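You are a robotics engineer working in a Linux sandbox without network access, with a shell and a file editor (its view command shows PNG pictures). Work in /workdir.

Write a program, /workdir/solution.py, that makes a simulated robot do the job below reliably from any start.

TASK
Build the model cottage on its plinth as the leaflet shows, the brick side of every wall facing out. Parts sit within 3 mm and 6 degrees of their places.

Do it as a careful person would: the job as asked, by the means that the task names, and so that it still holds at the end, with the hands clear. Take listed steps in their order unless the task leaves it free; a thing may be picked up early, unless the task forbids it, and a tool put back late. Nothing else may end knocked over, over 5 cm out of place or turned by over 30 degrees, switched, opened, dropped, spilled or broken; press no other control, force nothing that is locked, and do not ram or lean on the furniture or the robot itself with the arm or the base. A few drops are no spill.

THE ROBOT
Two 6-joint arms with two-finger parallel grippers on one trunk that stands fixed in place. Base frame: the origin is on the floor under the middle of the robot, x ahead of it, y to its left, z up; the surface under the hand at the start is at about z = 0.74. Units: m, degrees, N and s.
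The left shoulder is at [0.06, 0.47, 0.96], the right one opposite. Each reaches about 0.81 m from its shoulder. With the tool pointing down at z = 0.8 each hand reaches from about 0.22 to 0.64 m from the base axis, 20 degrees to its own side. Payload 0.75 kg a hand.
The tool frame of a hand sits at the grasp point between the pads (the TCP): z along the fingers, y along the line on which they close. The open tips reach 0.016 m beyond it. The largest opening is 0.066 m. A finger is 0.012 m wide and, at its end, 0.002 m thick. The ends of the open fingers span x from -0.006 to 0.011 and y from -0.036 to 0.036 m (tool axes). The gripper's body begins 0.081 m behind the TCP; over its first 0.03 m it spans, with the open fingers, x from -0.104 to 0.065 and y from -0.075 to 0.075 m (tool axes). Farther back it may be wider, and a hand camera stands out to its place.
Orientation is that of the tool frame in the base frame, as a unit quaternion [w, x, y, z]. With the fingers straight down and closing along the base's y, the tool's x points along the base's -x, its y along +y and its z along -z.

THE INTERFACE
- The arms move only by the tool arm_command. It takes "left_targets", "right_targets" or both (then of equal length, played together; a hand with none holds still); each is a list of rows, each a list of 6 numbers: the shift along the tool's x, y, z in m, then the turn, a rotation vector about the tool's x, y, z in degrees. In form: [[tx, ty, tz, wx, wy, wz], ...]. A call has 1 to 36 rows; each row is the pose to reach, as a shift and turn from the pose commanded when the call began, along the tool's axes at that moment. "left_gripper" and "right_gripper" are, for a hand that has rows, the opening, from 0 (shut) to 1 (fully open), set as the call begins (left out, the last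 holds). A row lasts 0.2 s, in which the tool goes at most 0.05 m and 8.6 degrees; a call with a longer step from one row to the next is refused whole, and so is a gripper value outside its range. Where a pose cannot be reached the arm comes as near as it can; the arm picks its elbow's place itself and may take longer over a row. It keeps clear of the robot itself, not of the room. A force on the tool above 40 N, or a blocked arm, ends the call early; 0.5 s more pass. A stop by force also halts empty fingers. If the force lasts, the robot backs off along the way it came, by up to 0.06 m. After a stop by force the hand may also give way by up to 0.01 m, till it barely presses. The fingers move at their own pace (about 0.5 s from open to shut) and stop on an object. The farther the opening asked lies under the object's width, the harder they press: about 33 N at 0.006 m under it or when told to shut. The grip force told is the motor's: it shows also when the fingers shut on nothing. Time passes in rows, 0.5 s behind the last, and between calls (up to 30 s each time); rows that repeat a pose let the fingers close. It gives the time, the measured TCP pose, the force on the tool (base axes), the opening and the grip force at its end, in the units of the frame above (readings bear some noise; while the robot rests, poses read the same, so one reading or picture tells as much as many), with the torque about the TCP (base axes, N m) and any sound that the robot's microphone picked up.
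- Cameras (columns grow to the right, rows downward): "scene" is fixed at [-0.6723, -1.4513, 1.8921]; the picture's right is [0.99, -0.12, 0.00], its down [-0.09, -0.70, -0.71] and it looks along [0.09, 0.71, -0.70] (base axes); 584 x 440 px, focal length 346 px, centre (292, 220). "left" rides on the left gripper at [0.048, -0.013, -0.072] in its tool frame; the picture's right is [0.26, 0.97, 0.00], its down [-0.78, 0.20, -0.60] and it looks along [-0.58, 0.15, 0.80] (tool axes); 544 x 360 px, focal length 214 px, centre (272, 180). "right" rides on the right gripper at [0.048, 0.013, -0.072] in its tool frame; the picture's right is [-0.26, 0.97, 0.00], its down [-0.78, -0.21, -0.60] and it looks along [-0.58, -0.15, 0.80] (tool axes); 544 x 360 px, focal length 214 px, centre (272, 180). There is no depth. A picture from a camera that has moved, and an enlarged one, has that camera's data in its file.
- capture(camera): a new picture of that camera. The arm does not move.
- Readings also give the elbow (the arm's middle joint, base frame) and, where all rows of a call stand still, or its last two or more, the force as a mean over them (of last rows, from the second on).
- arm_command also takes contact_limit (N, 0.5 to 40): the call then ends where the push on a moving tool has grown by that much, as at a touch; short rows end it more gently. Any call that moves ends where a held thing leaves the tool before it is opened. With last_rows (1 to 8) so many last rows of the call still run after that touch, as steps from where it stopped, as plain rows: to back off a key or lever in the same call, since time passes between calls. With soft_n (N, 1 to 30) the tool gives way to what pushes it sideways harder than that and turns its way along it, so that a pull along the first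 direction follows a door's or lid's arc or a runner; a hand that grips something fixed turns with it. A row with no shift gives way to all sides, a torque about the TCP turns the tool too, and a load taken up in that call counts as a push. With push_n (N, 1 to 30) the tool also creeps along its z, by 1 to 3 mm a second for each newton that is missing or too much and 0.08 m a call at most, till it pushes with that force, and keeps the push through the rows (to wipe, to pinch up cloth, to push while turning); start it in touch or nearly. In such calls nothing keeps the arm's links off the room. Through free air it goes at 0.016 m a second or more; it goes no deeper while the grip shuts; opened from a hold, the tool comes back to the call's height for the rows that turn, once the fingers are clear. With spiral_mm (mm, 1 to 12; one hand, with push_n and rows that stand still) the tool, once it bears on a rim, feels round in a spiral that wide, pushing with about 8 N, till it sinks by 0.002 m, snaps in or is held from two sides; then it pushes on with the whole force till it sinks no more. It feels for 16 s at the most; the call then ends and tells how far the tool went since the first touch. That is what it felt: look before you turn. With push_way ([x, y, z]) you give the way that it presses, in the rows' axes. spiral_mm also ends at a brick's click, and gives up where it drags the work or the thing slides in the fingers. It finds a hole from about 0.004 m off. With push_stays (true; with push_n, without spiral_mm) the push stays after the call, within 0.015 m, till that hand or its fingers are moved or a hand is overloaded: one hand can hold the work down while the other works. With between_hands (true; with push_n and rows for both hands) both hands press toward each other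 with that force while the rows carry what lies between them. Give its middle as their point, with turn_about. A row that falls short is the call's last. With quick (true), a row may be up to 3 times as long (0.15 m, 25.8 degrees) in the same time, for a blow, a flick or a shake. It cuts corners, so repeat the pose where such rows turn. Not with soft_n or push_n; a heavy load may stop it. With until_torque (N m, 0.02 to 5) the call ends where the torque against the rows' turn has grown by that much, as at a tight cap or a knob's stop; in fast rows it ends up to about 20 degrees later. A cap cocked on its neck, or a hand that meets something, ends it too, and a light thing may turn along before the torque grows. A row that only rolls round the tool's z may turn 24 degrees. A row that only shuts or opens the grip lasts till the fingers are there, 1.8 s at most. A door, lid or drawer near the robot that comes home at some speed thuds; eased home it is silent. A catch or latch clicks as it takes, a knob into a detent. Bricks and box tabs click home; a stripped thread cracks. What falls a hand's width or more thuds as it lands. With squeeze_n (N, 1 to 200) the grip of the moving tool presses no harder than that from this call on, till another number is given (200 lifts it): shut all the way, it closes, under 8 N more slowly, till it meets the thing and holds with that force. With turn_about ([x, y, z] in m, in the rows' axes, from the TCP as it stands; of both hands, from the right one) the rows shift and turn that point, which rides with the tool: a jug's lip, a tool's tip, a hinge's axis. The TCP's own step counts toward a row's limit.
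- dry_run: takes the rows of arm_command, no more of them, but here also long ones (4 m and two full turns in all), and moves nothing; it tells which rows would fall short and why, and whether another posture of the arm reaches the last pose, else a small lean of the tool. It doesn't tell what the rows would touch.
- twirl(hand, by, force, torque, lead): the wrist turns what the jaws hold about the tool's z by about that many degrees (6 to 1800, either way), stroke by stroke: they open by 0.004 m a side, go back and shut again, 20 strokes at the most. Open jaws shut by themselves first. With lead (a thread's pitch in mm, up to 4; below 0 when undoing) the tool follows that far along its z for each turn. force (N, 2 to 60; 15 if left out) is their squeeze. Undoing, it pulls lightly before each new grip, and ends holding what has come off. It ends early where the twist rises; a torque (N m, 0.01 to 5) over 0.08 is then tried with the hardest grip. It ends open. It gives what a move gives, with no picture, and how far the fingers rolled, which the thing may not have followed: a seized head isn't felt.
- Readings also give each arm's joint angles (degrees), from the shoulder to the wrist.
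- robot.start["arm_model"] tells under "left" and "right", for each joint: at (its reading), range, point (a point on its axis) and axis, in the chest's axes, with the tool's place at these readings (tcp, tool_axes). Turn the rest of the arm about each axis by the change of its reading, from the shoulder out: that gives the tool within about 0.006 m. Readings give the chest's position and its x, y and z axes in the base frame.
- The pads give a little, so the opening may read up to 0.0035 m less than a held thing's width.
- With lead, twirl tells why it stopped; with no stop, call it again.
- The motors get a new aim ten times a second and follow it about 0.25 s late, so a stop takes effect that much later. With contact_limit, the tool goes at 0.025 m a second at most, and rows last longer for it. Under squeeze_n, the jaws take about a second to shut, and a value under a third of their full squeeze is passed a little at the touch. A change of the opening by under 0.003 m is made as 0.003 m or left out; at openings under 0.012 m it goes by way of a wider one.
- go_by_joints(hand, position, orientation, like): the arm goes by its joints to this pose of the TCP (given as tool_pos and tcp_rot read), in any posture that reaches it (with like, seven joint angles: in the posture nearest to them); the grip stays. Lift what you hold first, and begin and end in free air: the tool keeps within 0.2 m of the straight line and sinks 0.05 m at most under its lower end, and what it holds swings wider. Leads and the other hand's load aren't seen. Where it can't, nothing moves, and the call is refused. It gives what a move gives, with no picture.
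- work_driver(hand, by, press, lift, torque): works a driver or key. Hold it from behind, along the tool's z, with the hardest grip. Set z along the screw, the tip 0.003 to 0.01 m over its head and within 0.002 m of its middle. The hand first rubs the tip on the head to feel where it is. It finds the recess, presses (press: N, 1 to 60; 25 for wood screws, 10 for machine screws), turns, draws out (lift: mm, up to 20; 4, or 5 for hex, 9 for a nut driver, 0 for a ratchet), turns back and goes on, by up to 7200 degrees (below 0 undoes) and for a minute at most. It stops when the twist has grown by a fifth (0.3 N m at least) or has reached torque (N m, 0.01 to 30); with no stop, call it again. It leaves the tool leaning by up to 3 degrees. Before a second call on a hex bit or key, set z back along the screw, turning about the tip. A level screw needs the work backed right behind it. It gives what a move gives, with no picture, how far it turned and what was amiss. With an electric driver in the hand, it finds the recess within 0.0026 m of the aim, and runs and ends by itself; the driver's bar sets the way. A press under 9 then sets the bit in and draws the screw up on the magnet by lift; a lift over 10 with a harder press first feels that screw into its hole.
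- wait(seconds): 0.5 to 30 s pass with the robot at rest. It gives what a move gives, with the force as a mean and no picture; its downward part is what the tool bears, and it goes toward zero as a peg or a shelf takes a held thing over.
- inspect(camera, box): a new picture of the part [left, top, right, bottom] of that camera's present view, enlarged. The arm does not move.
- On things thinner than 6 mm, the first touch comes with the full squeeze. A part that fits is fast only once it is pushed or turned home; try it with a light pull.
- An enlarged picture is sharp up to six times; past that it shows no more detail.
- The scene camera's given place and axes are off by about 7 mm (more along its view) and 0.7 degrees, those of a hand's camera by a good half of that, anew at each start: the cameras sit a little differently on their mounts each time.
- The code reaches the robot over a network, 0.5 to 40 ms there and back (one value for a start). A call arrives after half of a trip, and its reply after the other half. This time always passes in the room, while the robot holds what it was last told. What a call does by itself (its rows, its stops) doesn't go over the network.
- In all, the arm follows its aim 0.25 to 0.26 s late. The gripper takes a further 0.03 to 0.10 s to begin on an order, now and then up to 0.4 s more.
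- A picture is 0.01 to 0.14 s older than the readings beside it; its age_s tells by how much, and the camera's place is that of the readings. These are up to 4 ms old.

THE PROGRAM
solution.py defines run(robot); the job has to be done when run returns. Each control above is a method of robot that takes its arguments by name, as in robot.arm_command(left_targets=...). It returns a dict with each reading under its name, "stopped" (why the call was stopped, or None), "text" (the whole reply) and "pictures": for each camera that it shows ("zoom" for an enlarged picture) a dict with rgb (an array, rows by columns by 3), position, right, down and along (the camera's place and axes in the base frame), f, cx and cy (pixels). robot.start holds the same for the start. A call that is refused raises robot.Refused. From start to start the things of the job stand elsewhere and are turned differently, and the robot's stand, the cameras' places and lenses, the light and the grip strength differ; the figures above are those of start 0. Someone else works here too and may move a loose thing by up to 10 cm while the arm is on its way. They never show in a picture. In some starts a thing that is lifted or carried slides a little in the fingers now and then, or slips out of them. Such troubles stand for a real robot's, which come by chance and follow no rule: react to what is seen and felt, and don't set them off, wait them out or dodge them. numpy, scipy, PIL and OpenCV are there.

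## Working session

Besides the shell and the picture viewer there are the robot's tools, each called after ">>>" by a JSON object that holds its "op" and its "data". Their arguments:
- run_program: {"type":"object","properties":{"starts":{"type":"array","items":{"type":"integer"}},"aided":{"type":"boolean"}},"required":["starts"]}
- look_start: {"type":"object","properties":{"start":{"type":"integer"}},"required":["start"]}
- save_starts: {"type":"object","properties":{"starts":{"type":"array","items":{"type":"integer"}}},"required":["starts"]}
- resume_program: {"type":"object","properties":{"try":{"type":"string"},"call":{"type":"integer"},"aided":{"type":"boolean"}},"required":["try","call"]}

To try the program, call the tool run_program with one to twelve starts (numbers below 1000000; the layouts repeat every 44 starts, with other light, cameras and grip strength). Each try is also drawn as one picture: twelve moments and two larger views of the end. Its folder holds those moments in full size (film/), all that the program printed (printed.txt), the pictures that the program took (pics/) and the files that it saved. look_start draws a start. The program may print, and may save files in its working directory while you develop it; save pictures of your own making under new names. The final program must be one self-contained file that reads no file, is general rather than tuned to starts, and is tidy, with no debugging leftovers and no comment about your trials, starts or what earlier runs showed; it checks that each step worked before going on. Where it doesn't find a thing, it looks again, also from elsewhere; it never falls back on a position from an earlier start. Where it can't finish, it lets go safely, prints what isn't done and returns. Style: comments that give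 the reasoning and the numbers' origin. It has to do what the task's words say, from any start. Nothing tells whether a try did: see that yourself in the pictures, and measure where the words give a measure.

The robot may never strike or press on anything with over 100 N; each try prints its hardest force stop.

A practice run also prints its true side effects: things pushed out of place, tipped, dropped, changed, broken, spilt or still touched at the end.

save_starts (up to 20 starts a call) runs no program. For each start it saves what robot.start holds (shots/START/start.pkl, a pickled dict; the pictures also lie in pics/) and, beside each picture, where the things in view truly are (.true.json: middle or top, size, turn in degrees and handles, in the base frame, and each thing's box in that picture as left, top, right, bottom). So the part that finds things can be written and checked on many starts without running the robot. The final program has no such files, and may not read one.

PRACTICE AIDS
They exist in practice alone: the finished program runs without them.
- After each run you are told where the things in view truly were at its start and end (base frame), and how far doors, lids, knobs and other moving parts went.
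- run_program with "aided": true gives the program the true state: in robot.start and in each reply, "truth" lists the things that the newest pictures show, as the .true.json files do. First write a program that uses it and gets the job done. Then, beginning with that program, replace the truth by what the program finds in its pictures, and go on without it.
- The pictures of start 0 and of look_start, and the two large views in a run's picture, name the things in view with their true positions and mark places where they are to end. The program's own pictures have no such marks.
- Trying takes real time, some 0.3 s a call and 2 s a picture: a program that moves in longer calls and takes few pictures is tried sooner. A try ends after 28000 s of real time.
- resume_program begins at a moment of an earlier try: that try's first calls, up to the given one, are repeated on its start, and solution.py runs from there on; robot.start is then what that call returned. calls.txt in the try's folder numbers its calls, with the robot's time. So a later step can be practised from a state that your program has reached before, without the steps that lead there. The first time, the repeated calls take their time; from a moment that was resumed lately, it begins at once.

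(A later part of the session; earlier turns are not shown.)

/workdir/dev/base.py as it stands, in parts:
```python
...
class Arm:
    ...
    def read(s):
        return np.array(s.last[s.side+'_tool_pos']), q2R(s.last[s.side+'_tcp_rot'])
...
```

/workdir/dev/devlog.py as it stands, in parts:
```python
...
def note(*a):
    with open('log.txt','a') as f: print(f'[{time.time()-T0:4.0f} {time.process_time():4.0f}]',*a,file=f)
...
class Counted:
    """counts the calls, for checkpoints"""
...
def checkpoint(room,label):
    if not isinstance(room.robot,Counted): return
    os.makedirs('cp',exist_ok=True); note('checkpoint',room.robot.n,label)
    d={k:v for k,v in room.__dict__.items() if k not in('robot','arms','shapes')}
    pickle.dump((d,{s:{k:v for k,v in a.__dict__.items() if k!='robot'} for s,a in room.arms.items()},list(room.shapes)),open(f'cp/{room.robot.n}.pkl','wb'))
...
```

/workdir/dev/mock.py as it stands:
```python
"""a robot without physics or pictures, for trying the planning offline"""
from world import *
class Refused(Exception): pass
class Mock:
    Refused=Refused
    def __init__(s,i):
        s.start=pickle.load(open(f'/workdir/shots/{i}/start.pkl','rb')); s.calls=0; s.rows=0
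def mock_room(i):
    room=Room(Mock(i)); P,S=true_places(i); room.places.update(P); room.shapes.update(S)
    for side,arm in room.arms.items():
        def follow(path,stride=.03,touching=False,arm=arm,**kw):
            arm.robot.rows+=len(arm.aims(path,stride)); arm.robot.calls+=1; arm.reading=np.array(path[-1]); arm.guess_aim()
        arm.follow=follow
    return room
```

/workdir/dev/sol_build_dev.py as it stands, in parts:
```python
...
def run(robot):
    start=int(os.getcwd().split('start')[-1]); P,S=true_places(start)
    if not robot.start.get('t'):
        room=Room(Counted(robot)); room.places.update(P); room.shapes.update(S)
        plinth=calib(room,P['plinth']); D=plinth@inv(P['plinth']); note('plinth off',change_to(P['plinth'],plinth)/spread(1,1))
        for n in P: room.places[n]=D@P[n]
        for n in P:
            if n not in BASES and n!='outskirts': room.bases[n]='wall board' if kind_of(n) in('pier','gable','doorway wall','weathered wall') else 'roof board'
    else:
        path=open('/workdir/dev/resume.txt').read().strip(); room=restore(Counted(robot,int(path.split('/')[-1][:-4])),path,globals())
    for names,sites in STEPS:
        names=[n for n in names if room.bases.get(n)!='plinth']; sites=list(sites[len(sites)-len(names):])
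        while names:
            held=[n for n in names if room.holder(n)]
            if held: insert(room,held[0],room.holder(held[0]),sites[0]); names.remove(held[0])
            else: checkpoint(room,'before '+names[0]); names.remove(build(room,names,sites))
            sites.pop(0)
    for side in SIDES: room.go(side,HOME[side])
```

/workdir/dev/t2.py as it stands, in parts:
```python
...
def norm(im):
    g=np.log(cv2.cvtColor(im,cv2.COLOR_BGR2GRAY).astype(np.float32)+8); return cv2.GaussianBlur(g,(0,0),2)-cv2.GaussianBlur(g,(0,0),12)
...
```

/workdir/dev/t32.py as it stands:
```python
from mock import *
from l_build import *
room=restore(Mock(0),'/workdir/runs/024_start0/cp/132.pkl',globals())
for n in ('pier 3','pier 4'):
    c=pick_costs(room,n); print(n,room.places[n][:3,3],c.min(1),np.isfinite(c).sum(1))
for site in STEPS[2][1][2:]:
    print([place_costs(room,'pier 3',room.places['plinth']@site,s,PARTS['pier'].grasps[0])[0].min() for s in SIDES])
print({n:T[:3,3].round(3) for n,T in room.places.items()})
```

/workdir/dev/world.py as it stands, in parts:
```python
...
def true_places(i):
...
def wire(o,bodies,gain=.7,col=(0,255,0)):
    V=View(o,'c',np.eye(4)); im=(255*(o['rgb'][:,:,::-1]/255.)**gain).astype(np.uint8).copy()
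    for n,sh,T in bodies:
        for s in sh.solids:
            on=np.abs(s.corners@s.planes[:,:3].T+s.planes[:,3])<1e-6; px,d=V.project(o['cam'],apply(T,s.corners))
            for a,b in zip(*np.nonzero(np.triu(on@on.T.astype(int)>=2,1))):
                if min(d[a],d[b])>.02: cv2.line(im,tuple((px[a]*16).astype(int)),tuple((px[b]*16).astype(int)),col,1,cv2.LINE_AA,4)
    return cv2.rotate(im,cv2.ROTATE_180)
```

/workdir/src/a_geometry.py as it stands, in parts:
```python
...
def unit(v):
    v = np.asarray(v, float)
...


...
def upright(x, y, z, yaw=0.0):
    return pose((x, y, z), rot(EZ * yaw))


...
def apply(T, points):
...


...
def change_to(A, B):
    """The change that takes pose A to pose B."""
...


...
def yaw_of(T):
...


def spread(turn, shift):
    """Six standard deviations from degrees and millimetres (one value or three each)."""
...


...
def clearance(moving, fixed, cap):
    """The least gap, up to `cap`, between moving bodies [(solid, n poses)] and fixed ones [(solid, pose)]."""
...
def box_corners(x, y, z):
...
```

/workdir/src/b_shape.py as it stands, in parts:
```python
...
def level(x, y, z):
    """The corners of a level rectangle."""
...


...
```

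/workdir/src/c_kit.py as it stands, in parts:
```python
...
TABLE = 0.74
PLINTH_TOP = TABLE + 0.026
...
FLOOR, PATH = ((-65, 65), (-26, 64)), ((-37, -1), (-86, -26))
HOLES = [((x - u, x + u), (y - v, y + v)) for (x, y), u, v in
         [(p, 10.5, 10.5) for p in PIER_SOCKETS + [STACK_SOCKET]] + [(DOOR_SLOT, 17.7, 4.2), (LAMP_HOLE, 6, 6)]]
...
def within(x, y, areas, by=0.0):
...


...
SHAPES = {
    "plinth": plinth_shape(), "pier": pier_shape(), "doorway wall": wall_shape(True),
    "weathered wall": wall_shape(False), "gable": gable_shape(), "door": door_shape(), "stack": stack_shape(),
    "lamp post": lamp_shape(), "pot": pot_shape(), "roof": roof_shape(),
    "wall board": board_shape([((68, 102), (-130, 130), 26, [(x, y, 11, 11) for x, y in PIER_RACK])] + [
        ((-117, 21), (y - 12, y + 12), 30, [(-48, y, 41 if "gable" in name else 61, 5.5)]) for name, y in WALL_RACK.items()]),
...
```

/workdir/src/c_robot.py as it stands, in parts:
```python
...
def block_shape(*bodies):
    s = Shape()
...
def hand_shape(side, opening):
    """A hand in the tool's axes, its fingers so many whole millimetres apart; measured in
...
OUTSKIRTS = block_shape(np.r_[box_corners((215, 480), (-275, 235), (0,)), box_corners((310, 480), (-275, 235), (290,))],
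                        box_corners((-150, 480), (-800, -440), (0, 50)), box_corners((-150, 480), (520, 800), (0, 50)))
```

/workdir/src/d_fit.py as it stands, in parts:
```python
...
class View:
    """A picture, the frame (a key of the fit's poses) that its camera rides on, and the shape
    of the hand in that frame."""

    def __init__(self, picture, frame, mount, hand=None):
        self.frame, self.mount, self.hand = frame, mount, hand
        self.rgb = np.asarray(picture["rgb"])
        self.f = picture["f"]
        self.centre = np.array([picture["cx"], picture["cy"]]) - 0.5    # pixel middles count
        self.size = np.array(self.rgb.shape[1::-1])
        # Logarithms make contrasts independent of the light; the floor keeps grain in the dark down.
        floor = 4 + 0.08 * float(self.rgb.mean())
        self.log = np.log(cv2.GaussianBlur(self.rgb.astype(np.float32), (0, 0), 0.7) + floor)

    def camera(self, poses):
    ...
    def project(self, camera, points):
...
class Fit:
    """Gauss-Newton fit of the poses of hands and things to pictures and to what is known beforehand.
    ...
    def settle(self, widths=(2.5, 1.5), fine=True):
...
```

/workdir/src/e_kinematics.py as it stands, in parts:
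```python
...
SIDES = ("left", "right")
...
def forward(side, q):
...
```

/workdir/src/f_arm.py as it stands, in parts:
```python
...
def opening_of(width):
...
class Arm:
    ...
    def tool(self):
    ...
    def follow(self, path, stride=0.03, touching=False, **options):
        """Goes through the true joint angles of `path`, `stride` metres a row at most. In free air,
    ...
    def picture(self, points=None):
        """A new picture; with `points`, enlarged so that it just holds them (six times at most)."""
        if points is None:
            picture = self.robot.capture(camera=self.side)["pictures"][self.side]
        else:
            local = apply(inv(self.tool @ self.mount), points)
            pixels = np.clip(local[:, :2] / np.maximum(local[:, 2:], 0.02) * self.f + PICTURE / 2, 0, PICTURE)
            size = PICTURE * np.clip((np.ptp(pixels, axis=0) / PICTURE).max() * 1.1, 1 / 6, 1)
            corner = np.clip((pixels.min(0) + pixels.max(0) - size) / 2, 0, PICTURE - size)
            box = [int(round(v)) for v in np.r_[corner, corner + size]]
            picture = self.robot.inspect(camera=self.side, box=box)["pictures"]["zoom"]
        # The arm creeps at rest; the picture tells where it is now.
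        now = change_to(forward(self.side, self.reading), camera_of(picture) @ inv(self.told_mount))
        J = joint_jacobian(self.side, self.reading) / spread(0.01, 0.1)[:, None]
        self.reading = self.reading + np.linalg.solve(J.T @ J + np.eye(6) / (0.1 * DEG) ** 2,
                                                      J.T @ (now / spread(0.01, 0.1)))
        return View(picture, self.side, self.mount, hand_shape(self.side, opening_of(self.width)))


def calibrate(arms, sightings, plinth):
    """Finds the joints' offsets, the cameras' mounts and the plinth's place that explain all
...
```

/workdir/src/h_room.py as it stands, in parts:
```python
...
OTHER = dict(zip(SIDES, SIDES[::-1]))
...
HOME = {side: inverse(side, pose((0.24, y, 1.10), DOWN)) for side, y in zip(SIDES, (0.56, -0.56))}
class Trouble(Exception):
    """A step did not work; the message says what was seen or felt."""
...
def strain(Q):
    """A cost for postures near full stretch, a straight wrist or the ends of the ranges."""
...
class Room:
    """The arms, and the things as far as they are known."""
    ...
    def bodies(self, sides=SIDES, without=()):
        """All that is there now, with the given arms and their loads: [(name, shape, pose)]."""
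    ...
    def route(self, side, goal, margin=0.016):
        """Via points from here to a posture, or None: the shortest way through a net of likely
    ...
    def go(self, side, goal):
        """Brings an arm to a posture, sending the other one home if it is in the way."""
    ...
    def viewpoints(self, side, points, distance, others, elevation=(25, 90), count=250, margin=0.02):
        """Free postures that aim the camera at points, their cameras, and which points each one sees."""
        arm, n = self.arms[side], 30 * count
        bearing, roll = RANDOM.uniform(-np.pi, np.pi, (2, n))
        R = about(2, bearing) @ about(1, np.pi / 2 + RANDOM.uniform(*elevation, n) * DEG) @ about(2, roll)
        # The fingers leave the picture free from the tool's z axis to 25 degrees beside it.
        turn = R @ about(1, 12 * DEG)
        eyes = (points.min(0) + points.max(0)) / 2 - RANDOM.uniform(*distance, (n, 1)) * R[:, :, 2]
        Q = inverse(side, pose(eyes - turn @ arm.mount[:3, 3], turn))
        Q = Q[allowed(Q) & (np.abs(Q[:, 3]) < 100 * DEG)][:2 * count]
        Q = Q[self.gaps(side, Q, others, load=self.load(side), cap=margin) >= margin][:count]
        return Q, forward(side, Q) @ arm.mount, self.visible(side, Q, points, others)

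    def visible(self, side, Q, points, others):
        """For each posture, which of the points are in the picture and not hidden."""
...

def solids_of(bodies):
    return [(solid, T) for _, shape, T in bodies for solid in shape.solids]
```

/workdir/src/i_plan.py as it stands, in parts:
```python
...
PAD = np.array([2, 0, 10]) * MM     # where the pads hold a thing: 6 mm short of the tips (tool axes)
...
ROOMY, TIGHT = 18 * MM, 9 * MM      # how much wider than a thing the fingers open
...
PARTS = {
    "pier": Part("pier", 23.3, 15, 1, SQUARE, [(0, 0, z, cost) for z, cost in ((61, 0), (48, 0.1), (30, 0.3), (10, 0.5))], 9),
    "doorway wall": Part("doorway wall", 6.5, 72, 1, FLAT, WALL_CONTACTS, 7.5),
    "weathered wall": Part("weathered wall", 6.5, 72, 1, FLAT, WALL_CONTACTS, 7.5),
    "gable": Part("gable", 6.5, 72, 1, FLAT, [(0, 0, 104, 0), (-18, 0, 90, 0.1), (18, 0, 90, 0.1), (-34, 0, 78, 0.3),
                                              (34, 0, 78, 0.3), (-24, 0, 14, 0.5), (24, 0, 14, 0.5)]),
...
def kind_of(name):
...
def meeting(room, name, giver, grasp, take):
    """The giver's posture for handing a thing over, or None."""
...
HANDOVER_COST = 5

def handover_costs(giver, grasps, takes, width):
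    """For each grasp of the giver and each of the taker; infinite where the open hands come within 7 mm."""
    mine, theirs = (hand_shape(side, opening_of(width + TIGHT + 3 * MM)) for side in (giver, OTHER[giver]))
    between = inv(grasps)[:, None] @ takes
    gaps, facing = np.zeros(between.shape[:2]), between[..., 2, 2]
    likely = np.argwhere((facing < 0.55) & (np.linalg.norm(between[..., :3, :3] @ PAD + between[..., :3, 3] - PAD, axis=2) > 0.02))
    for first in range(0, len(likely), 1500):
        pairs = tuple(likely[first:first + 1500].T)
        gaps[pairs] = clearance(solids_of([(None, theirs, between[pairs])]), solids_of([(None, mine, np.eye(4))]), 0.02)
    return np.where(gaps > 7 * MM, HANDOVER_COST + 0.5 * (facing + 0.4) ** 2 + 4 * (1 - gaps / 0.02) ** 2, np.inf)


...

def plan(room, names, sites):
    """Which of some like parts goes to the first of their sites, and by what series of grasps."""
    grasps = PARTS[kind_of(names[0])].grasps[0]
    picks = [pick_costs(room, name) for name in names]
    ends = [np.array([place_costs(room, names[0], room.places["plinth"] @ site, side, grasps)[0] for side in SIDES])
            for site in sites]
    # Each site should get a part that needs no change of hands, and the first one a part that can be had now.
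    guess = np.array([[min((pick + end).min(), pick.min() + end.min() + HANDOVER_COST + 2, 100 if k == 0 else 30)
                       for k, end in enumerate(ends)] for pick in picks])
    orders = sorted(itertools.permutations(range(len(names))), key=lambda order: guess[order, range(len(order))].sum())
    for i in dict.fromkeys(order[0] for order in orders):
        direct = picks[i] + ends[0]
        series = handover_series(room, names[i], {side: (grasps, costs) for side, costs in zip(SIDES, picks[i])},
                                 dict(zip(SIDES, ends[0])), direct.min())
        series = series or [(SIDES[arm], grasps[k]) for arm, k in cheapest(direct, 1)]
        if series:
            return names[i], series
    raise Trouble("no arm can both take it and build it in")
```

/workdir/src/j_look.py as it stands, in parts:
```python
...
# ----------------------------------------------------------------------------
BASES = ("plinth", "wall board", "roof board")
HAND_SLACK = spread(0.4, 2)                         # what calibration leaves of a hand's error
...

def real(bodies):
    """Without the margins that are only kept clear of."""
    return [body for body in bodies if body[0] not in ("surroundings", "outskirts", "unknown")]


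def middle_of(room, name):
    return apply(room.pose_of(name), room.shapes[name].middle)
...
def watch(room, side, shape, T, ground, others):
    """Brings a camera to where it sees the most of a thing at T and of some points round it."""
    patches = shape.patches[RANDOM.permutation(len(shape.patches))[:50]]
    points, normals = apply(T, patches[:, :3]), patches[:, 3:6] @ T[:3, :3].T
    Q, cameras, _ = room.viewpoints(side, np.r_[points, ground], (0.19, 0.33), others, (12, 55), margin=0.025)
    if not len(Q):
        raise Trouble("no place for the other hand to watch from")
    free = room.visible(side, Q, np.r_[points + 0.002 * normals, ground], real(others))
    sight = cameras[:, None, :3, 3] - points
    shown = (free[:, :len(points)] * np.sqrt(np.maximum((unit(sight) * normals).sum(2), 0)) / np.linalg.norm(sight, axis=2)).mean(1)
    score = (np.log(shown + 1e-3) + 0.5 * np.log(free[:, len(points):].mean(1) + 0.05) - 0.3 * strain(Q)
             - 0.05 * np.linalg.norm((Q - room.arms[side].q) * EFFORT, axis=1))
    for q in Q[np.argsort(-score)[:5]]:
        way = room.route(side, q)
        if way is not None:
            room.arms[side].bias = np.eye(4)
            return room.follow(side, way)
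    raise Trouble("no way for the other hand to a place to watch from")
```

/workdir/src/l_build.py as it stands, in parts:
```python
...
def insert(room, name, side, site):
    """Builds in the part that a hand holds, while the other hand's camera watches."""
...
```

View /tmp/m.png

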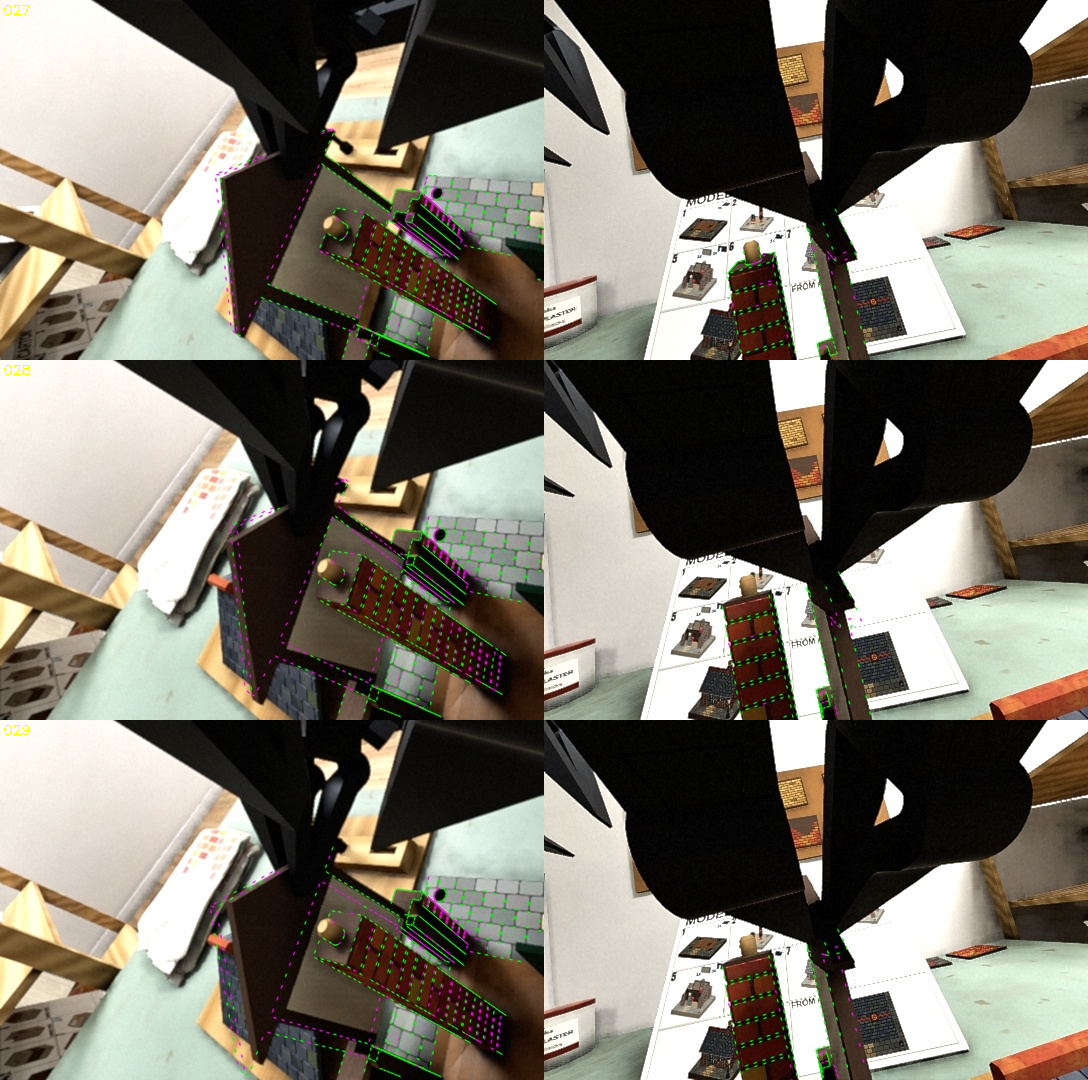

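```bash
cd /workdir; cat dev/t22.py; cat > /tmp/edit.py <<'E'
import re
p='/workdir/src/i_plan.py'; s=open(p).read()
a=s.index('def handover_costs'); b=s.index('def plan(')
s=s[:a]+'''def handover_costs(giver, grasps, takes, width, besides, limit):
    """The cost for each grasp of the giver and each of the taker, with what the pair costs
    `besides`; infinite where the open hands come within 7 mm. The pairs are tried in the order
    of their promise, as long as they may beat `limit` and the tenth best so far."""
    mine, theirs = (hand_shape(side, opening_of(width + TIGHT + 3 * MM)) for side in (giver, OTHER[giver]))
    between = inv(grasps)[:, None] @ takes
    facing, pads = between[..., 2, 2], np.linalg.norm(between[..., :3, :3] @ PAD + between[..., :3, 3] - PAD, axis=2)
    least = np.where((facing < 0.55) & (pads > 0.02), besides + HANDOVER_COST + 0.5 * (facing + 0.4) ** 2, np.inf)
    costs, order = np.full(least.shape, np.inf), cheapest(least, 30000)
    for first in range(0, len(order), 1000):
        pairs = tuple(order[first:first + 1000].T)
        if least[pairs][0] >= limit(costs):
            break
        gaps = clearance(solids_of([(None, theirs, between[pairs])]), solids_of([(None, mine, np.eye(4))]), 0.02)
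        costs[pairs] = np.where(gaps > 7 * MM, least[pairs] + 4 * (1 - gaps / 0.02) ** 2, np.inf)
    return costs


def cheapest(costs, count):
    """The indices of the least of some costs, without the infinite ones."""
    order = np.argsort(costs, axis=None)[:min(count, np.isfinite(costs).sum())]
    return order if costs.ndim == 1 else np.transpose(np.unravel_index(order, costs.shape))


def handover_series(room, name, starts, ends, limit):
    """The cheapest series [(side, grasp)] with up to three changes of hands that costs less than
    `limit`, or None. starts: side -> (grasps, costs); ends: side -> costs of the part's grasps."""
    part, found = PARTS[kind_of(name)], None
    grasps = part.grasps[0]
    between = grasps[np.isclose(np.sin(4 * np.arccos(np.clip(grasps[:, 2, 2], -1, 1))), 0)]     # every 45 degrees
    # A front: the hand that has the part, its possible grasps, their costs and the series that lead there.
    fronts = [(side, G, costs, [[(side, grasp)] for grasp in G]) for side, (G, costs) in starts.items()]
    for _ in range(3):
        for giver, G, costs, series in fronts:
            taker = OTHER[giver]
            total = handover_costs(giver, G, grasps, part.width, costs[:, None] + ends[taker],
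                                   lambda c: min(limit, np.partition(c, 9, axis=None)[9]))
            for i, k in cheapest(total, 30):
                whole = series[i] + [(taker, grasps[k])]
                if total[i, k] < limit and all(meeting(room, name, side, grasp, take) is not None
                                               for (side, grasp), (_, take) in zip(whole, whole[1:])):
                    limit, found = total[i, k], whole
        bound, onward = limit - HANDOVER_COST - min(end.min() for end in ends.values()), []
        for giver, G, costs, series in fronts:
            total = handover_costs(giver, G, between, part.width, costs[:, None], lambda c: bound)
            onward.append((OTHER[giver], between, total.min(0),
                           [series[i] + [(OTHER[giver], grasp)] for i, grasp in zip(total.argmin(0), between)]))
        fronts = onward
    return found


'''+s[b:]
s=s.replace('''`besides`; infinite where the open hands come within 7 mm. The pairs are tried in the order
    of their promise, as long as they may beat `limit` and the tenth best so far."""''','''`besides`; infinite where the open hands come within 7 mm. The pairs are tried in the order
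    of their promise, as long as they may beat `limit`, a function of the costs so far."""''')
open(p,'w').write(s)
E
python /tmp/edit.py; cat >> dev/t32.py <<'E'
t=time.time(); n,ser=plan(room,['pier 3','pier 4'],STEPS[2][1][2:]); print(n,[(s,(apply(g,PAD)/MM).round(),g[:3,2]) for s,g in ser],time.time()-t)
E
cd dev; OMP_NUM_THREADS=1 python t32.py | tail -1
```

```text
from mock import *
from i_plan import *
t=time.time(); print({k:len(p.grasps[0]) for k,p in PARTS.items()},time.time()-t)
for i in map(int,sys.argv[1:]):
    room=mock_room(i); line=f'{i:2d} '; t0=time.time()
    for names,sites in STEPS:
        names=[n for n in names if n in room.places]; sites=list(sites)[:len(names)]
        while names:
            T=room.places['plinth']@sites[0]
            try: n,series=plan(room,names,sites)
            except Trouble:
                n=names[0]; G=PARTS[kind_of(n)].grasps[0]
                line+=f"{n[:4]}:FAIL({pick_costs(room,n).min():.0f},{min(place_costs(room,n,T,s,G)[0].min() for s in SIDES):.0f}) "
            else:
                side,g=series[-1]; c,turn,sh=(x[0] for x in place_costs(room,n,T,side,g[None])); T=T@turn; tilt=np.arccos(-(T@g)[2,2].clip(-1,1))/DEG
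                line+=f"{n[:2]}:{''.join(s[0] for s,_ in series).upper()}{tilt:.0f}{'^%d'%(sh*1e3) if sh else ''}{'/%.0f'%c if c>2.5 else ''} "
            room.places[n]=T; names.remove(n); sites.pop(0)
    print(line,f'{time.time()-t0:.0f}s',flush=True)
pier 3 [('left', array([ 0.,  0., 61.]), array([ 0.16,  0.  , -0.99])), ('right', array([ 0.,  0., 10.]), array([0., 0., 1.])), ('left', array([ 0.,  0., 30.]), array([-0., -1.,  0.])), ('right', array([ 0.,  0., 61.]), array([ 0.  ,  0.31, -0.95]))] 1.0403625965118408
```

```bash
cd /workdir/dev; export OMP_NUM_THREADS=1; (python t22.py $(seq 0 21) > /tmp/p1.txt 2>&1 &) ; python t22.py $(seq 22 43) > /tmp/p2.txt 2>&1; sleep 20; cat /tmp/p1.txt /tmp/p2.txt | sed 's/do:[LR][0-9]* st:[LR0-9]* //'
```

```text
{'pier': 500, 'doorway wall': 862, 'weathered wall': 862, 'gable': 164, 'door': 148, 'stack': 248, 'lamp post': 504, 'pot': 288, 'roof': 85} 1.7014882564544678
 0 pi:LR54/3 pi:L18 pi:LR63 pi:L9 fi:L30 se:LR60 do:L30 we:L38^8 ro:R30 la:R0 po:R15  13s
 1 pi:LR9 pi:L27 pi:LRLR9 pi:L54 fi:L15 se:LR45 do:L30 we:L45^16/4 ro:R15 la:R0 po:R0  14s
 2 pi:LR18 pi:L0 pi:L18 pi:L0 fi:L0 se:L45 do:L30 we:L15 ro:R15 la:R0 po:R30  12s
 3 pi:LR18 pi:L9 pi:L54 pi:L0 fi:L15 se:L45 do:L30 we:L30 ro:R30 la:R0 po:R30  12s
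 4 pi:LR18 pi:L18 pi:L36 pi:L63 fi:L15 se:L45 do:L30 we:L38^8/3 ro:R30 la:R0 po:R15  11s
 5 pi:LR27 pi:L9 pi:L18 pi:L0 fi:L0 se:L45 do:L30 we:L15 ro:R30 la:R0 po:R30  10s
 6 pi:R36 pi:LR54 pi:LR63 pi:LR27 fi:LR45 se:LR75 do:L60^48/6 we:LR45^48/5 ro:R15 la:R0 po:R30  8s
 7 pi:LR18 pi:L0 pi:LR18 pi:L0 fi:L0 se:L45 do:L30 we:L23 ro:R30 la:R0 po:R15  10s
 8 pi:LRLR18 pi:L18 pi:L27 pi:L0 fi:L15 se:L45 do:L30 we:L30 ro:R30 la:R0 po:R15  12s
 9 pi:LR36 pi:L0 pi:L27 pi:L0 fi:L0 se:L45 do:L30 we:L15 ro:R30 la:R0 po:R45  10s
10 pi:LRLR18 pi:L27 pi:L54 pi:L9 fi:L30 se:L60/3 do:L30 we:L45^48/5 ro:R15 la:R0 po:R15  12s
11 pi:LR36 pi:L27 pi:L27 pi:L0 fi:L15 se:L45 do:L30 we:L38^8/3 ro:R30 la:R0 po:R30  13s
/workdir/src/i_plan.py:192: RuntimeWarning: invalid value encountered in scalar subtract
  bound, onward = limit - HANDOVER_COST - min(end.min() for end in ends.values()), []
12 pier:FAIL(1,inf) pi:L27 pi:LR81/4 pi:L9 fi:L30 se:L60 do:L30 we:L52^48/5 ro:R60/3 la:R15 po:R45  10s
13 pi:LR54/3 pi:L0 pi:L18 pi:L0 fi:L0 se:L45 do:L30 we:L15 ro:R30 la:R0 po:R30  13s
14 pi:LR9 pi:L27 pi:L45/3 pi:L0 fi:L15 se:LR45 do:L30 we:L45^40/5 ro:R15 la:R0 po:R0  12s
15 pi:LR18 pi:L18 pi:L45 pi:L0 fi:L15 se:L45 do:L30 we:L23 ro:R30 la:R0 po:R15  10s
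16 pi:RLR18 pi:L36 pi:LR72 pier:FAIL(inf,0) fi:L30 se:LR60 do:L38^8/3 we:LR30^40/4 ro:R30 la:R0 po:R15  10s
17 pier:FAIL(0,inf) pi:L0 pi:L36 pi:L0 fi:L0 se:L45 do:L30 we:L15 ro:R45 la:R15 po:R45  11s
18 pi:LR18 pi:L9 pi:L45 pi:L0 fi:L15 se:L60/3 do:L30 we:L22 ro:R15 la:R0 po:R30  9s
19 pi:LRLR36 pi:L54 pi:LR63 pi:L18 fi:L30 se:LR75 do:L38^8/3 we:LR45^48/5 ro:R30 la:R0 po:R30  8s
20 pi:LR18 pi:L9 pi:LRL45 pi:L0 fi:L15 se:L60/3 do:L30 we:L22 ro:R30 la:R0 po:R15  10s
21 pi:LRLR18 pi:L18 pi:L54 pi:L0 fi:L15 se:L60 do:L30 we:L45^16/3 ro:R30 la:R0 po:R15  12s
/workdir/src/i_plan.py:192: RuntimeWarning: invalid value encountered in scalar subtract
  bound, onward = limit - HANDOVER_COST - min(end.min() for end in ends.values()), []
{'pier': 500, 'doorway wall': 862, 'weathered wall': 862, 'gable': 164, 'door': 148, 'stack': 248, 'lamp post': 504, 'pot': 288, 'roof': 85} 1.7595384120941162
22 do:R30/4 st:R45 pier:FAIL(0,inf) pi:L54 pi:LR81 pi:L36 fi:L30 se:LR75 do:L38 we:L52^48/6 ro:R45 la:R0 po:R45  14s
23 pi:RLR18 pi:L27 pi:LR63/3 pi:L9 fi:L30 se:LR60 do:L30 we:L38^40/4 ro:R30 la:R0 po:R15  13s
24 pi:LR36 pi:L0 pi:L18 pier:FAIL(inf,0) fi:L0 se:L45 do:L30 we:L15 ro:R30 la:R0 po:R15  12s
25 pi:LR18 pi:L0 pi:L18 pi:L0 fi:L0 se:L45 do:L30 we:L23 ro:R15 la:R0 po:R30  12s
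26 pi:LRLR27 pi:L9 pi:L18 pi:L0 fi:L0 se:L45 do:L30 we:L23 ro:R30 la:R0 po:R30  12s
27 pi:LRLR18 pi:L27 pi:R45 pi:L9 fi:L30 se:LR45 do:L30 we:L38^40/4 ro:R0 la:R15 po:R0  9s
28 pi:LR18 pi:L9 pi:L27 pi:L0 fi:L0 se:L45 do:L30 we:L23 ro:R30 la:R0 po:R15  10s
29 pi:LRLR18 pi:L27 pi:LR63 pi:L18 fi:L45 se:LR60 do:L30 we:L45^32/4 ro:R15 la:R0 po:R15  9s
30 pi:LRLR18 pi:L9 pi:L45 pi:L0 fi:L15 se:L60/3 do:L30 we:L22 ro:R30 la:R0 po:R15  13s
31 pi:LR54 pi:L0 pi:L18 pi:L0 fi:L0 se:L45 do:L30 we:L15 ro:R45 la:R15 po:R45  11s
32 pi:LR27 pi:L0 pi:L18 pi:L0 fi:L0 se:L45 do:L30 we:L15 ro:R30 la:R0 po:R30  12s
33 pi:LRLR27 pi:L54 pi:LRLR18 pi:L18 fi:L30 se:LR60 do:L30 we:L52^48/6 ro:R15 la:R0 po:R30  10s
34 pi:LR18 pi:L27 pi:L45 pi:L36 fi:L30 se:L60 do:L30 we:L45^48/5 ro:R15 la:R0 po:R15  11s
35 pi:LR9 pi:L45 pi:LR9 pi:L18 fi:L45 se:LR60 do:L38^8/3 we:L45^48/5 ro:R0 la:R15 po:R0  13s
36 pi:RLR45 pi:LRL54 pi:LRLR18 pi:L36 fi:L30 se:LR75 do:L45^40/5 we:LR52^48/5 ro:R30 la:R0 po:R30  10s
37 pi:R36 pi:R54 pi:LRLR18 pi:L36 fi:LR45 se:LR75 do:L52^48/5 we:LR45^48/5 ro:R15 la:R0 po:R30  9s
38 pi:LR18 pi:L18 pi:L45 pi:L0 fi:L15 se:L60 do:L30 we:L30 ro:R30 la:R0 po:R15  9s
39 pi:LR18 pi:L27 pi:LR63 pier:FAIL(inf,0) fi:L30 se:LR60 do:L30 we:L45^40/5 ro:R30 la:R0 po:R15  10s
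40 pi:LR18 pi:R45 pi:R63 pier:FAIL(inf,0) fi:L45 se:LR60 do:L45^40/5 we:LR30^40/4 ro:R15 la:R0 po:R15  9s
41 pi:LR18 pi:L18 pi:L27 pi:L0 fi:L15 se:L45 do:L30 we:L30 ro:R15 la:R0 po:R30  12s
42 pi:LR18 pi:L9 pi:L36 pi:L18 fi:L15 se:L45 do:L30 we:L30 ro:R30 la:R0 po:R30  9s
43 pi:LR9 pi:R27 pi:RLR9 pi:L18 fi:L30 se:LR60 do:L38^8/3 we:LR8 ro:R0 la:R15 po:R0  13s
```

```bash
cd /workdir; cat > /tmp/edit.py <<'E'
def sub(p,a,b,n=1):
    p='/workdir/src/'+p; s=open(p).read(); assert s.count(a)>=1,(p,a); open(p,'w').write(s.replace(a,b))
sub('i_plan.py','''    part, found = PARTS[kind_of(name)], None
    grasps = part.grasps[0]
''','''    part, found, limit = PARTS[kind_of(name)], None, min(limit, 50.0)
    grasps = part.grasps[0]
''')
sub('j_look.py','''def real(bodies):
    """Without the margins that are only kept clear of."""
    return [body for body in bodies if body[0] not in ("surroundings", "outskirts", "unknown")]


''','')
sub('h_room.py','''def solids_of(bodies):''','''def real(bodies):
    """Without the margins that are only kept clear of."""
    return [body for body in bodies if body[0] not in ("surroundings", "outskirts", "unknown")]


def solids_of(bodies):''')
sub('h_room.py','self.visible(side, Q, points, others)','self.visible(side, Q, points, real(others))')
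sub('j_look.py','''    Q, cameras, _ = room.viewpoints(side, np.r_[points, ground], (0.19, 0.33), others, (12, 55), margin=0.025)
''','''    Q, cameras, free = room.viewpoints(side, np.r_[points + 0.002 * normals, ground], (0.19, 0.33), others, (12, 55), margin=0.025)
''')
sub('j_look.py','''    free = room.visible(side, Q, np.r_[points + 0.002 * normals, ground], real(others))
''','')
sub('f_arm.py','return View(picture, self.side, self.mount, hand_shape(self.side, opening_of(self.width)))','return View(picture, self.side, forward(self.side, self.q), self.mount, hand_shape(self.side, opening_of(self.width)))')
sub('d_fit.py','''    """A picture, the frame (a key of the fit's poses) that its camera rides on, and the shape
    of the hand in that frame."""

    def __init__(self, picture, frame, mount, hand=None):
        self.frame, self.mount, self.hand = frame, mount, hand
''','''    """A picture, the frame (a key of the fit's poses) that its camera rides on, the pose of that
    frame as the arm told it, and the shape of the hand in it."""

    def __init__(self, picture, frame, tool, mount, hand):
        self.frame, self.tool, self.mount, self.hand = frame, tool, mount, hand
''')
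E
python /tmp/edit.py
cat > src/k_survey.py <<'E'
from j_look import *  # DEV

# ----------------------------------------------------------------------------
# Finding the plinth, and with it the errors of the arms
# ----------------------------------------------------------------------------
# Until the kit has been looked at, the hands stay over its tallest part (the stack in its rack).
UNKNOWN = block_shape(box_corners((200, 900), (-700, 700), (700, 930)))
AHEAD = upright(0.46, 0, PLINTH_TOP)        # the middle of what both arms reach


def grid(x, y, z, pitch):
    return box_corners(np.arange(x[0], x[1] + 1e-9, pitch), np.arange(y[0], y[1] + 1e-9, pitch), np.atleast_1d(z))


def tour(room, side, postures):
    """Takes an arm to each of some postures, the nearest first."""
    postures = list(postures)
    while postures:
        way = room.route(side, postures.pop(int(np.argmin(np.abs(postures - room.arms[side].q).max(1)))))
        if way is not None:
            room.arms[side].bias = np.eye(4)
            room.follow(side, way)
            yield room.arms[side]


def calibrate_arms(room):
    """The plinth serves as the target: each hand sights it from about eight unlike postures."""
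    plinth, sightings = AHEAD, []
    top = level((-0.11, 0.11), (-0.09, 0.09), 0)

    def sight(arm, enlarge):
        nonlocal plinth
        view = arm.picture(apply(plinth, top * enlarge))
        fits = [sight_plinth(view, plinth, spread(3, 15))]
        if fits[0].support("plinth")[0] < 0.62:
            fits += [sight_plinth(view, guess, spread(5, 25)) for guess in plinth_guesses(view)]
        fit = max(fits, key=lambda f: f.support("plinth")[0])
        support, count = fit.support("plinth")
        note("sight", arm.side, len(fits), round(support, 2), count)  # DEV
        if support > 0.58 and count > 100:      # wrong fits stay under 0.5
            seen = inv(view.tool @ view.mount) @ fit.poses["plinth"]
            sightings.append((arm.side, arm.reading, seen, fit.cov))
            plinth = plinth if len(sightings) > 1 else upright(*fit.poses["plinth"][:2, 3], PLINTH_TOP, yaw_of(fit.poses["plinth"]))
            plinth, misfits = calibrate(room.arms, sightings, plinth)
            note("   ", plinth[:3, 3], yaw_of(plinth) / DEG, misfits.round(1))  # DEV

    for side in SIDES:
        def count():
            return sum(s[0] == side for s in sightings)

        for _ in range(6):      # steep, wide views until it is found
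            if not count():
                aim = plinth[:3, 3] + RANDOM.normal(size=3) * (0.03, 0.06, 0) * (not sightings)
                Q, _, seen = room.viewpoints(side, aim + grid((-0.15, 0.15), (-0.2, 0.2), 0, 0.05), (0.34, 0.44),
                                             room.bodies([OTHER[side]]), (55, 90))
                for arm in tour(room, side, Q[cheapest(0.1 * strain(Q) - seen.mean(1), 1)]):
                    sight(arm, 4)
        for _ in range(3):
            if 0 < count() < 7:
                Q, _, seen = room.viewpoints(side, apply(plinth, np.r_[0.8 * top, [0 * EZ]]), (0.25, 0.42),
                                             room.bodies([OTHER[side]]), (30, 90), 400, 0.03)
                Q, chosen = Q[seen.sum(1) >= 4], [s[1] + room.arms[side].offsets for s in sightings if s[0] == side]
                while len(chosen) < 8:
                    chosen.append(Q[np.linalg.norm((Q[:, None] - chosen) * [2, 2, 2, 1, 1.5, 0.6], axis=2).min(1).argmax()])
                for arm in tour(room, side, chosen[count():]):
                    sight(arm, 1.4 if count() < 2 else 1)
        room.go(side, HOME[side])
        if count() < 5:
            raise Trouble(f"the plinth is not found by the {side} camera")
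    room.shapes["plinth"], room.places["plinth"] = SHAPES["plinth"], plinth


def gather(room, points, count):
    """Pictures from so many places that together see each of some points from unlike sides."""
    options = [room.viewpoints(side, points, (0.26, 0.45), room.bodies(()), (35, 90), margin=0.025) for side in SIDES]
    sides = np.repeat(SIDES, [len(Q) for Q, _, _ in options])
    Q, cameras, seen = (np.concatenate(each) for each in zip(*options))
    sights = cameras[:, None, :3, 3] - points
    worth = seen / np.linalg.norm(sights, axis=2) * np.exp(-0.2 * strain(Q))[:, None]
    sights, novelty, times, chosen = unit(sights), np.ones(seen.shape), np.zeros(len(points)), []
    for _ in range(min(count, len(Q))):
        k = (worth * novelty / (1 + times)).sum(1).argmax()
        novelty = np.where(seen[k], np.minimum(novelty, np.linalg.norm(sights - sights[k], axis=2) / (45 * DEG)), novelty)
        times, chosen = times + seen[k], chosen + [k]
    views = []
    for side in SIDES:
        if side in sides[chosen]:
            room.go(OTHER[side], HOME[OTHER[side]])
            views += [arm.picture(points) for arm in tour(room, side, Q[chosen][sides[chosen] == side])]
    for view in views:      # the arm moves on, so each picture gets a frame of its own
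        view.frame = id(view)
    return views
E
cat > src/g_plinth.py <<'E'
from f_arm import *  # DEV
from c_kit import *  # DEV


def plinth_guesses(view, count=6):
    """Poses of the plinth, best first, from a top view of the table in 4 mm cells: a warm floor
    and path in cold cobbles, and dark holes. Correlation makes it independent of the light."""
    cell, n = 4, 200
    x, y = np.meshgrid(np.arange(-102, 103, cell), np.arange(-84, 85, cell))
    hole = within(x, y, HOLES)
    warmth = np.where(within(x, y, [FLOOR]), 1, 0.5 * within(x, y, [PATH])) * ~hole + 0.4 * hole
    template = np.dstack([warmth, -0.8 * hole]).astype(np.float32)
    picture = np.dstack([view.log[..., 0] - view.log[..., 2], 0.5 * view.log.mean(2)])
    u, v = np.meshgrid(np.arange(n) - n / 2, np.arange(n) - n / 2)
    found = []
    # An uncalibrated camera may be 6 degrees off, which makes the plinth look a tenth larger or smaller.
    for z, yaw in itertools.product((-0.03, 0, 0.03), np.arange(0, 360, 6) * DEG):
        T = upright(0.47, 0, PLINTH_TOP + z, yaw)
        pixels = view.project(view.tool @ view.mount, apply(T, np.dstack([u, v, 0 * u]) * cell * MM))[0].astype(np.float32)
        top = cv2.remap(picture, pixels, None, cv2.INTER_LINEAR, borderValue=picture.mean((0, 1)).tolist())
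        _, score, _, at = cv2.minMaxLoc(cv2.matchTemplate(top, template, cv2.TM_CCOEFF_NORMED))
        middle = (np.array(at) + (np.array(x.shape[::-1]) - 1) / 2 - n / 2) * cell * MM
        found.append((score, T @ upright(*middle, 0)))
    return [T for _, T in sorted(found, key=lambda f: -f[0])[:count]]


def sight_plinth(view, guess, slack):
    """Fits the plinth to one picture, first without the cobbles, whose pattern repeats."""
    fit = Fit([view], {view.frame: view.tool, "plinth": guess}, {"plinth": (None, guess, slack)},
              {"plinth": SHAPES["plinth"]}, ["plinth"], 600)
    return fit.settle((10, 7, 5, 3, 2), fine=False).settle((2.5, 1.5, 1.5))
E
cat > solution.py <<'E'
import os; os.environ['OMP_NUM_THREADS']='1'
import sys; sys.path.insert(0,'/workdir/dev')
from world import *
from k_survey import *
def dump(views): return [dict(rgb=v.rgb,f=v.f,cx=v.centre[0]+.5,cy=v.centre[1]+.5,tool=v.tool,mount=v.mount,side='left' if v.mount[1,3]<0 else 'right') for v in views]
def run(robot):
    start=int(os.getcwd().split('start')[-1]); P,S=true_places(start)
    room=Room(Counted(robot))
    room.shapes.update(unknown=UNKNOWN,outskirts=OUTSKIRTS); room.places.update(unknown=np.eye(4),outskirts=upright(.40,0,TABLE))
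    for side in SIDES: room.go(side,HOME[side])
    calibrate_arms(room); plinth=room.places['plinth']; note('plinth off',change_to(P['plinth'],plinth)/spread(1,1))
    D=plinth@inv(P['plinth']); out={'plinth':plinth}
    room.places['outskirts']=upright(*plinth[:2,3],TABLE)
    mid=np.r_[plinth[:2,3],TABLE]
    out['right']=dump(gather(room,mid+grid((-.18,.18),(-.45,-.1),0.01,.05),3))
    out['left']=dump(gather(room,mid+grid((-.18,.18),(.1,.45),0.01,.05),2))
    for n in P:
        if 'pier' not in n: room.places[n]=D@P[n]; room.shapes[n]=S[n]
    wb=room.places['wall board'][:3,3]
    out['piers']=dump(gather(room,wb+grid((-.2,.24),(-.24,.12),0.025,.04),6))
    pickle.dump(out,open('survey.pkl','wb')); note('done',room.robot.n)
    checkpoint(room,'end')
E
sed -i "s/V=View(o,'c',np.eye(4))/V=View(o,'c',np.eye(4),np.eye(4),None)/" dev/world.py
cd dev; cat > t33.py <<'E'
from mock import *
from k_survey import *
room=mock_room(6)
room.shapes.update(unknown=UNKNOWN); room.places.update(unknown=np.eye(4))
for side in SIDES: room.go(side,HOME[side]); room.arms[side].picture=lambda pts,s=side: (print(s,room.arms[s].tool[:3,3],room.arms[s].tool[:3,2]),type('V',(),{})())[1]
t=time.time(); wb=room.places['wall board'][:3,3]; print(wb)
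gather(room,wb+grid((-.2,.24),(-.24,.12),0.025,.04),6); print(time.time()-t)
E
OMP_NUM_THREADS=1 python t33.py
```

```text
[0.51 0.18 0.74]
left [0.51 0.18 0.98] [ 0.08 -0.17 -0.98]
left [0.55 0.39 1.01] [-0.06 -0.81 -0.59]
left [0.5  0.14 0.99] [ 0.09 -0.15 -0.98]
left [0.32 0.13 0.99] [ 0.72 -0.11 -0.69]
right [ 0.56 -0.14  1.01] [ 0.    0.68 -0.73]
right [ 0.46 -0.1   0.99] [ 0.22  0.76 -0.61]
0.6551854610443115
```

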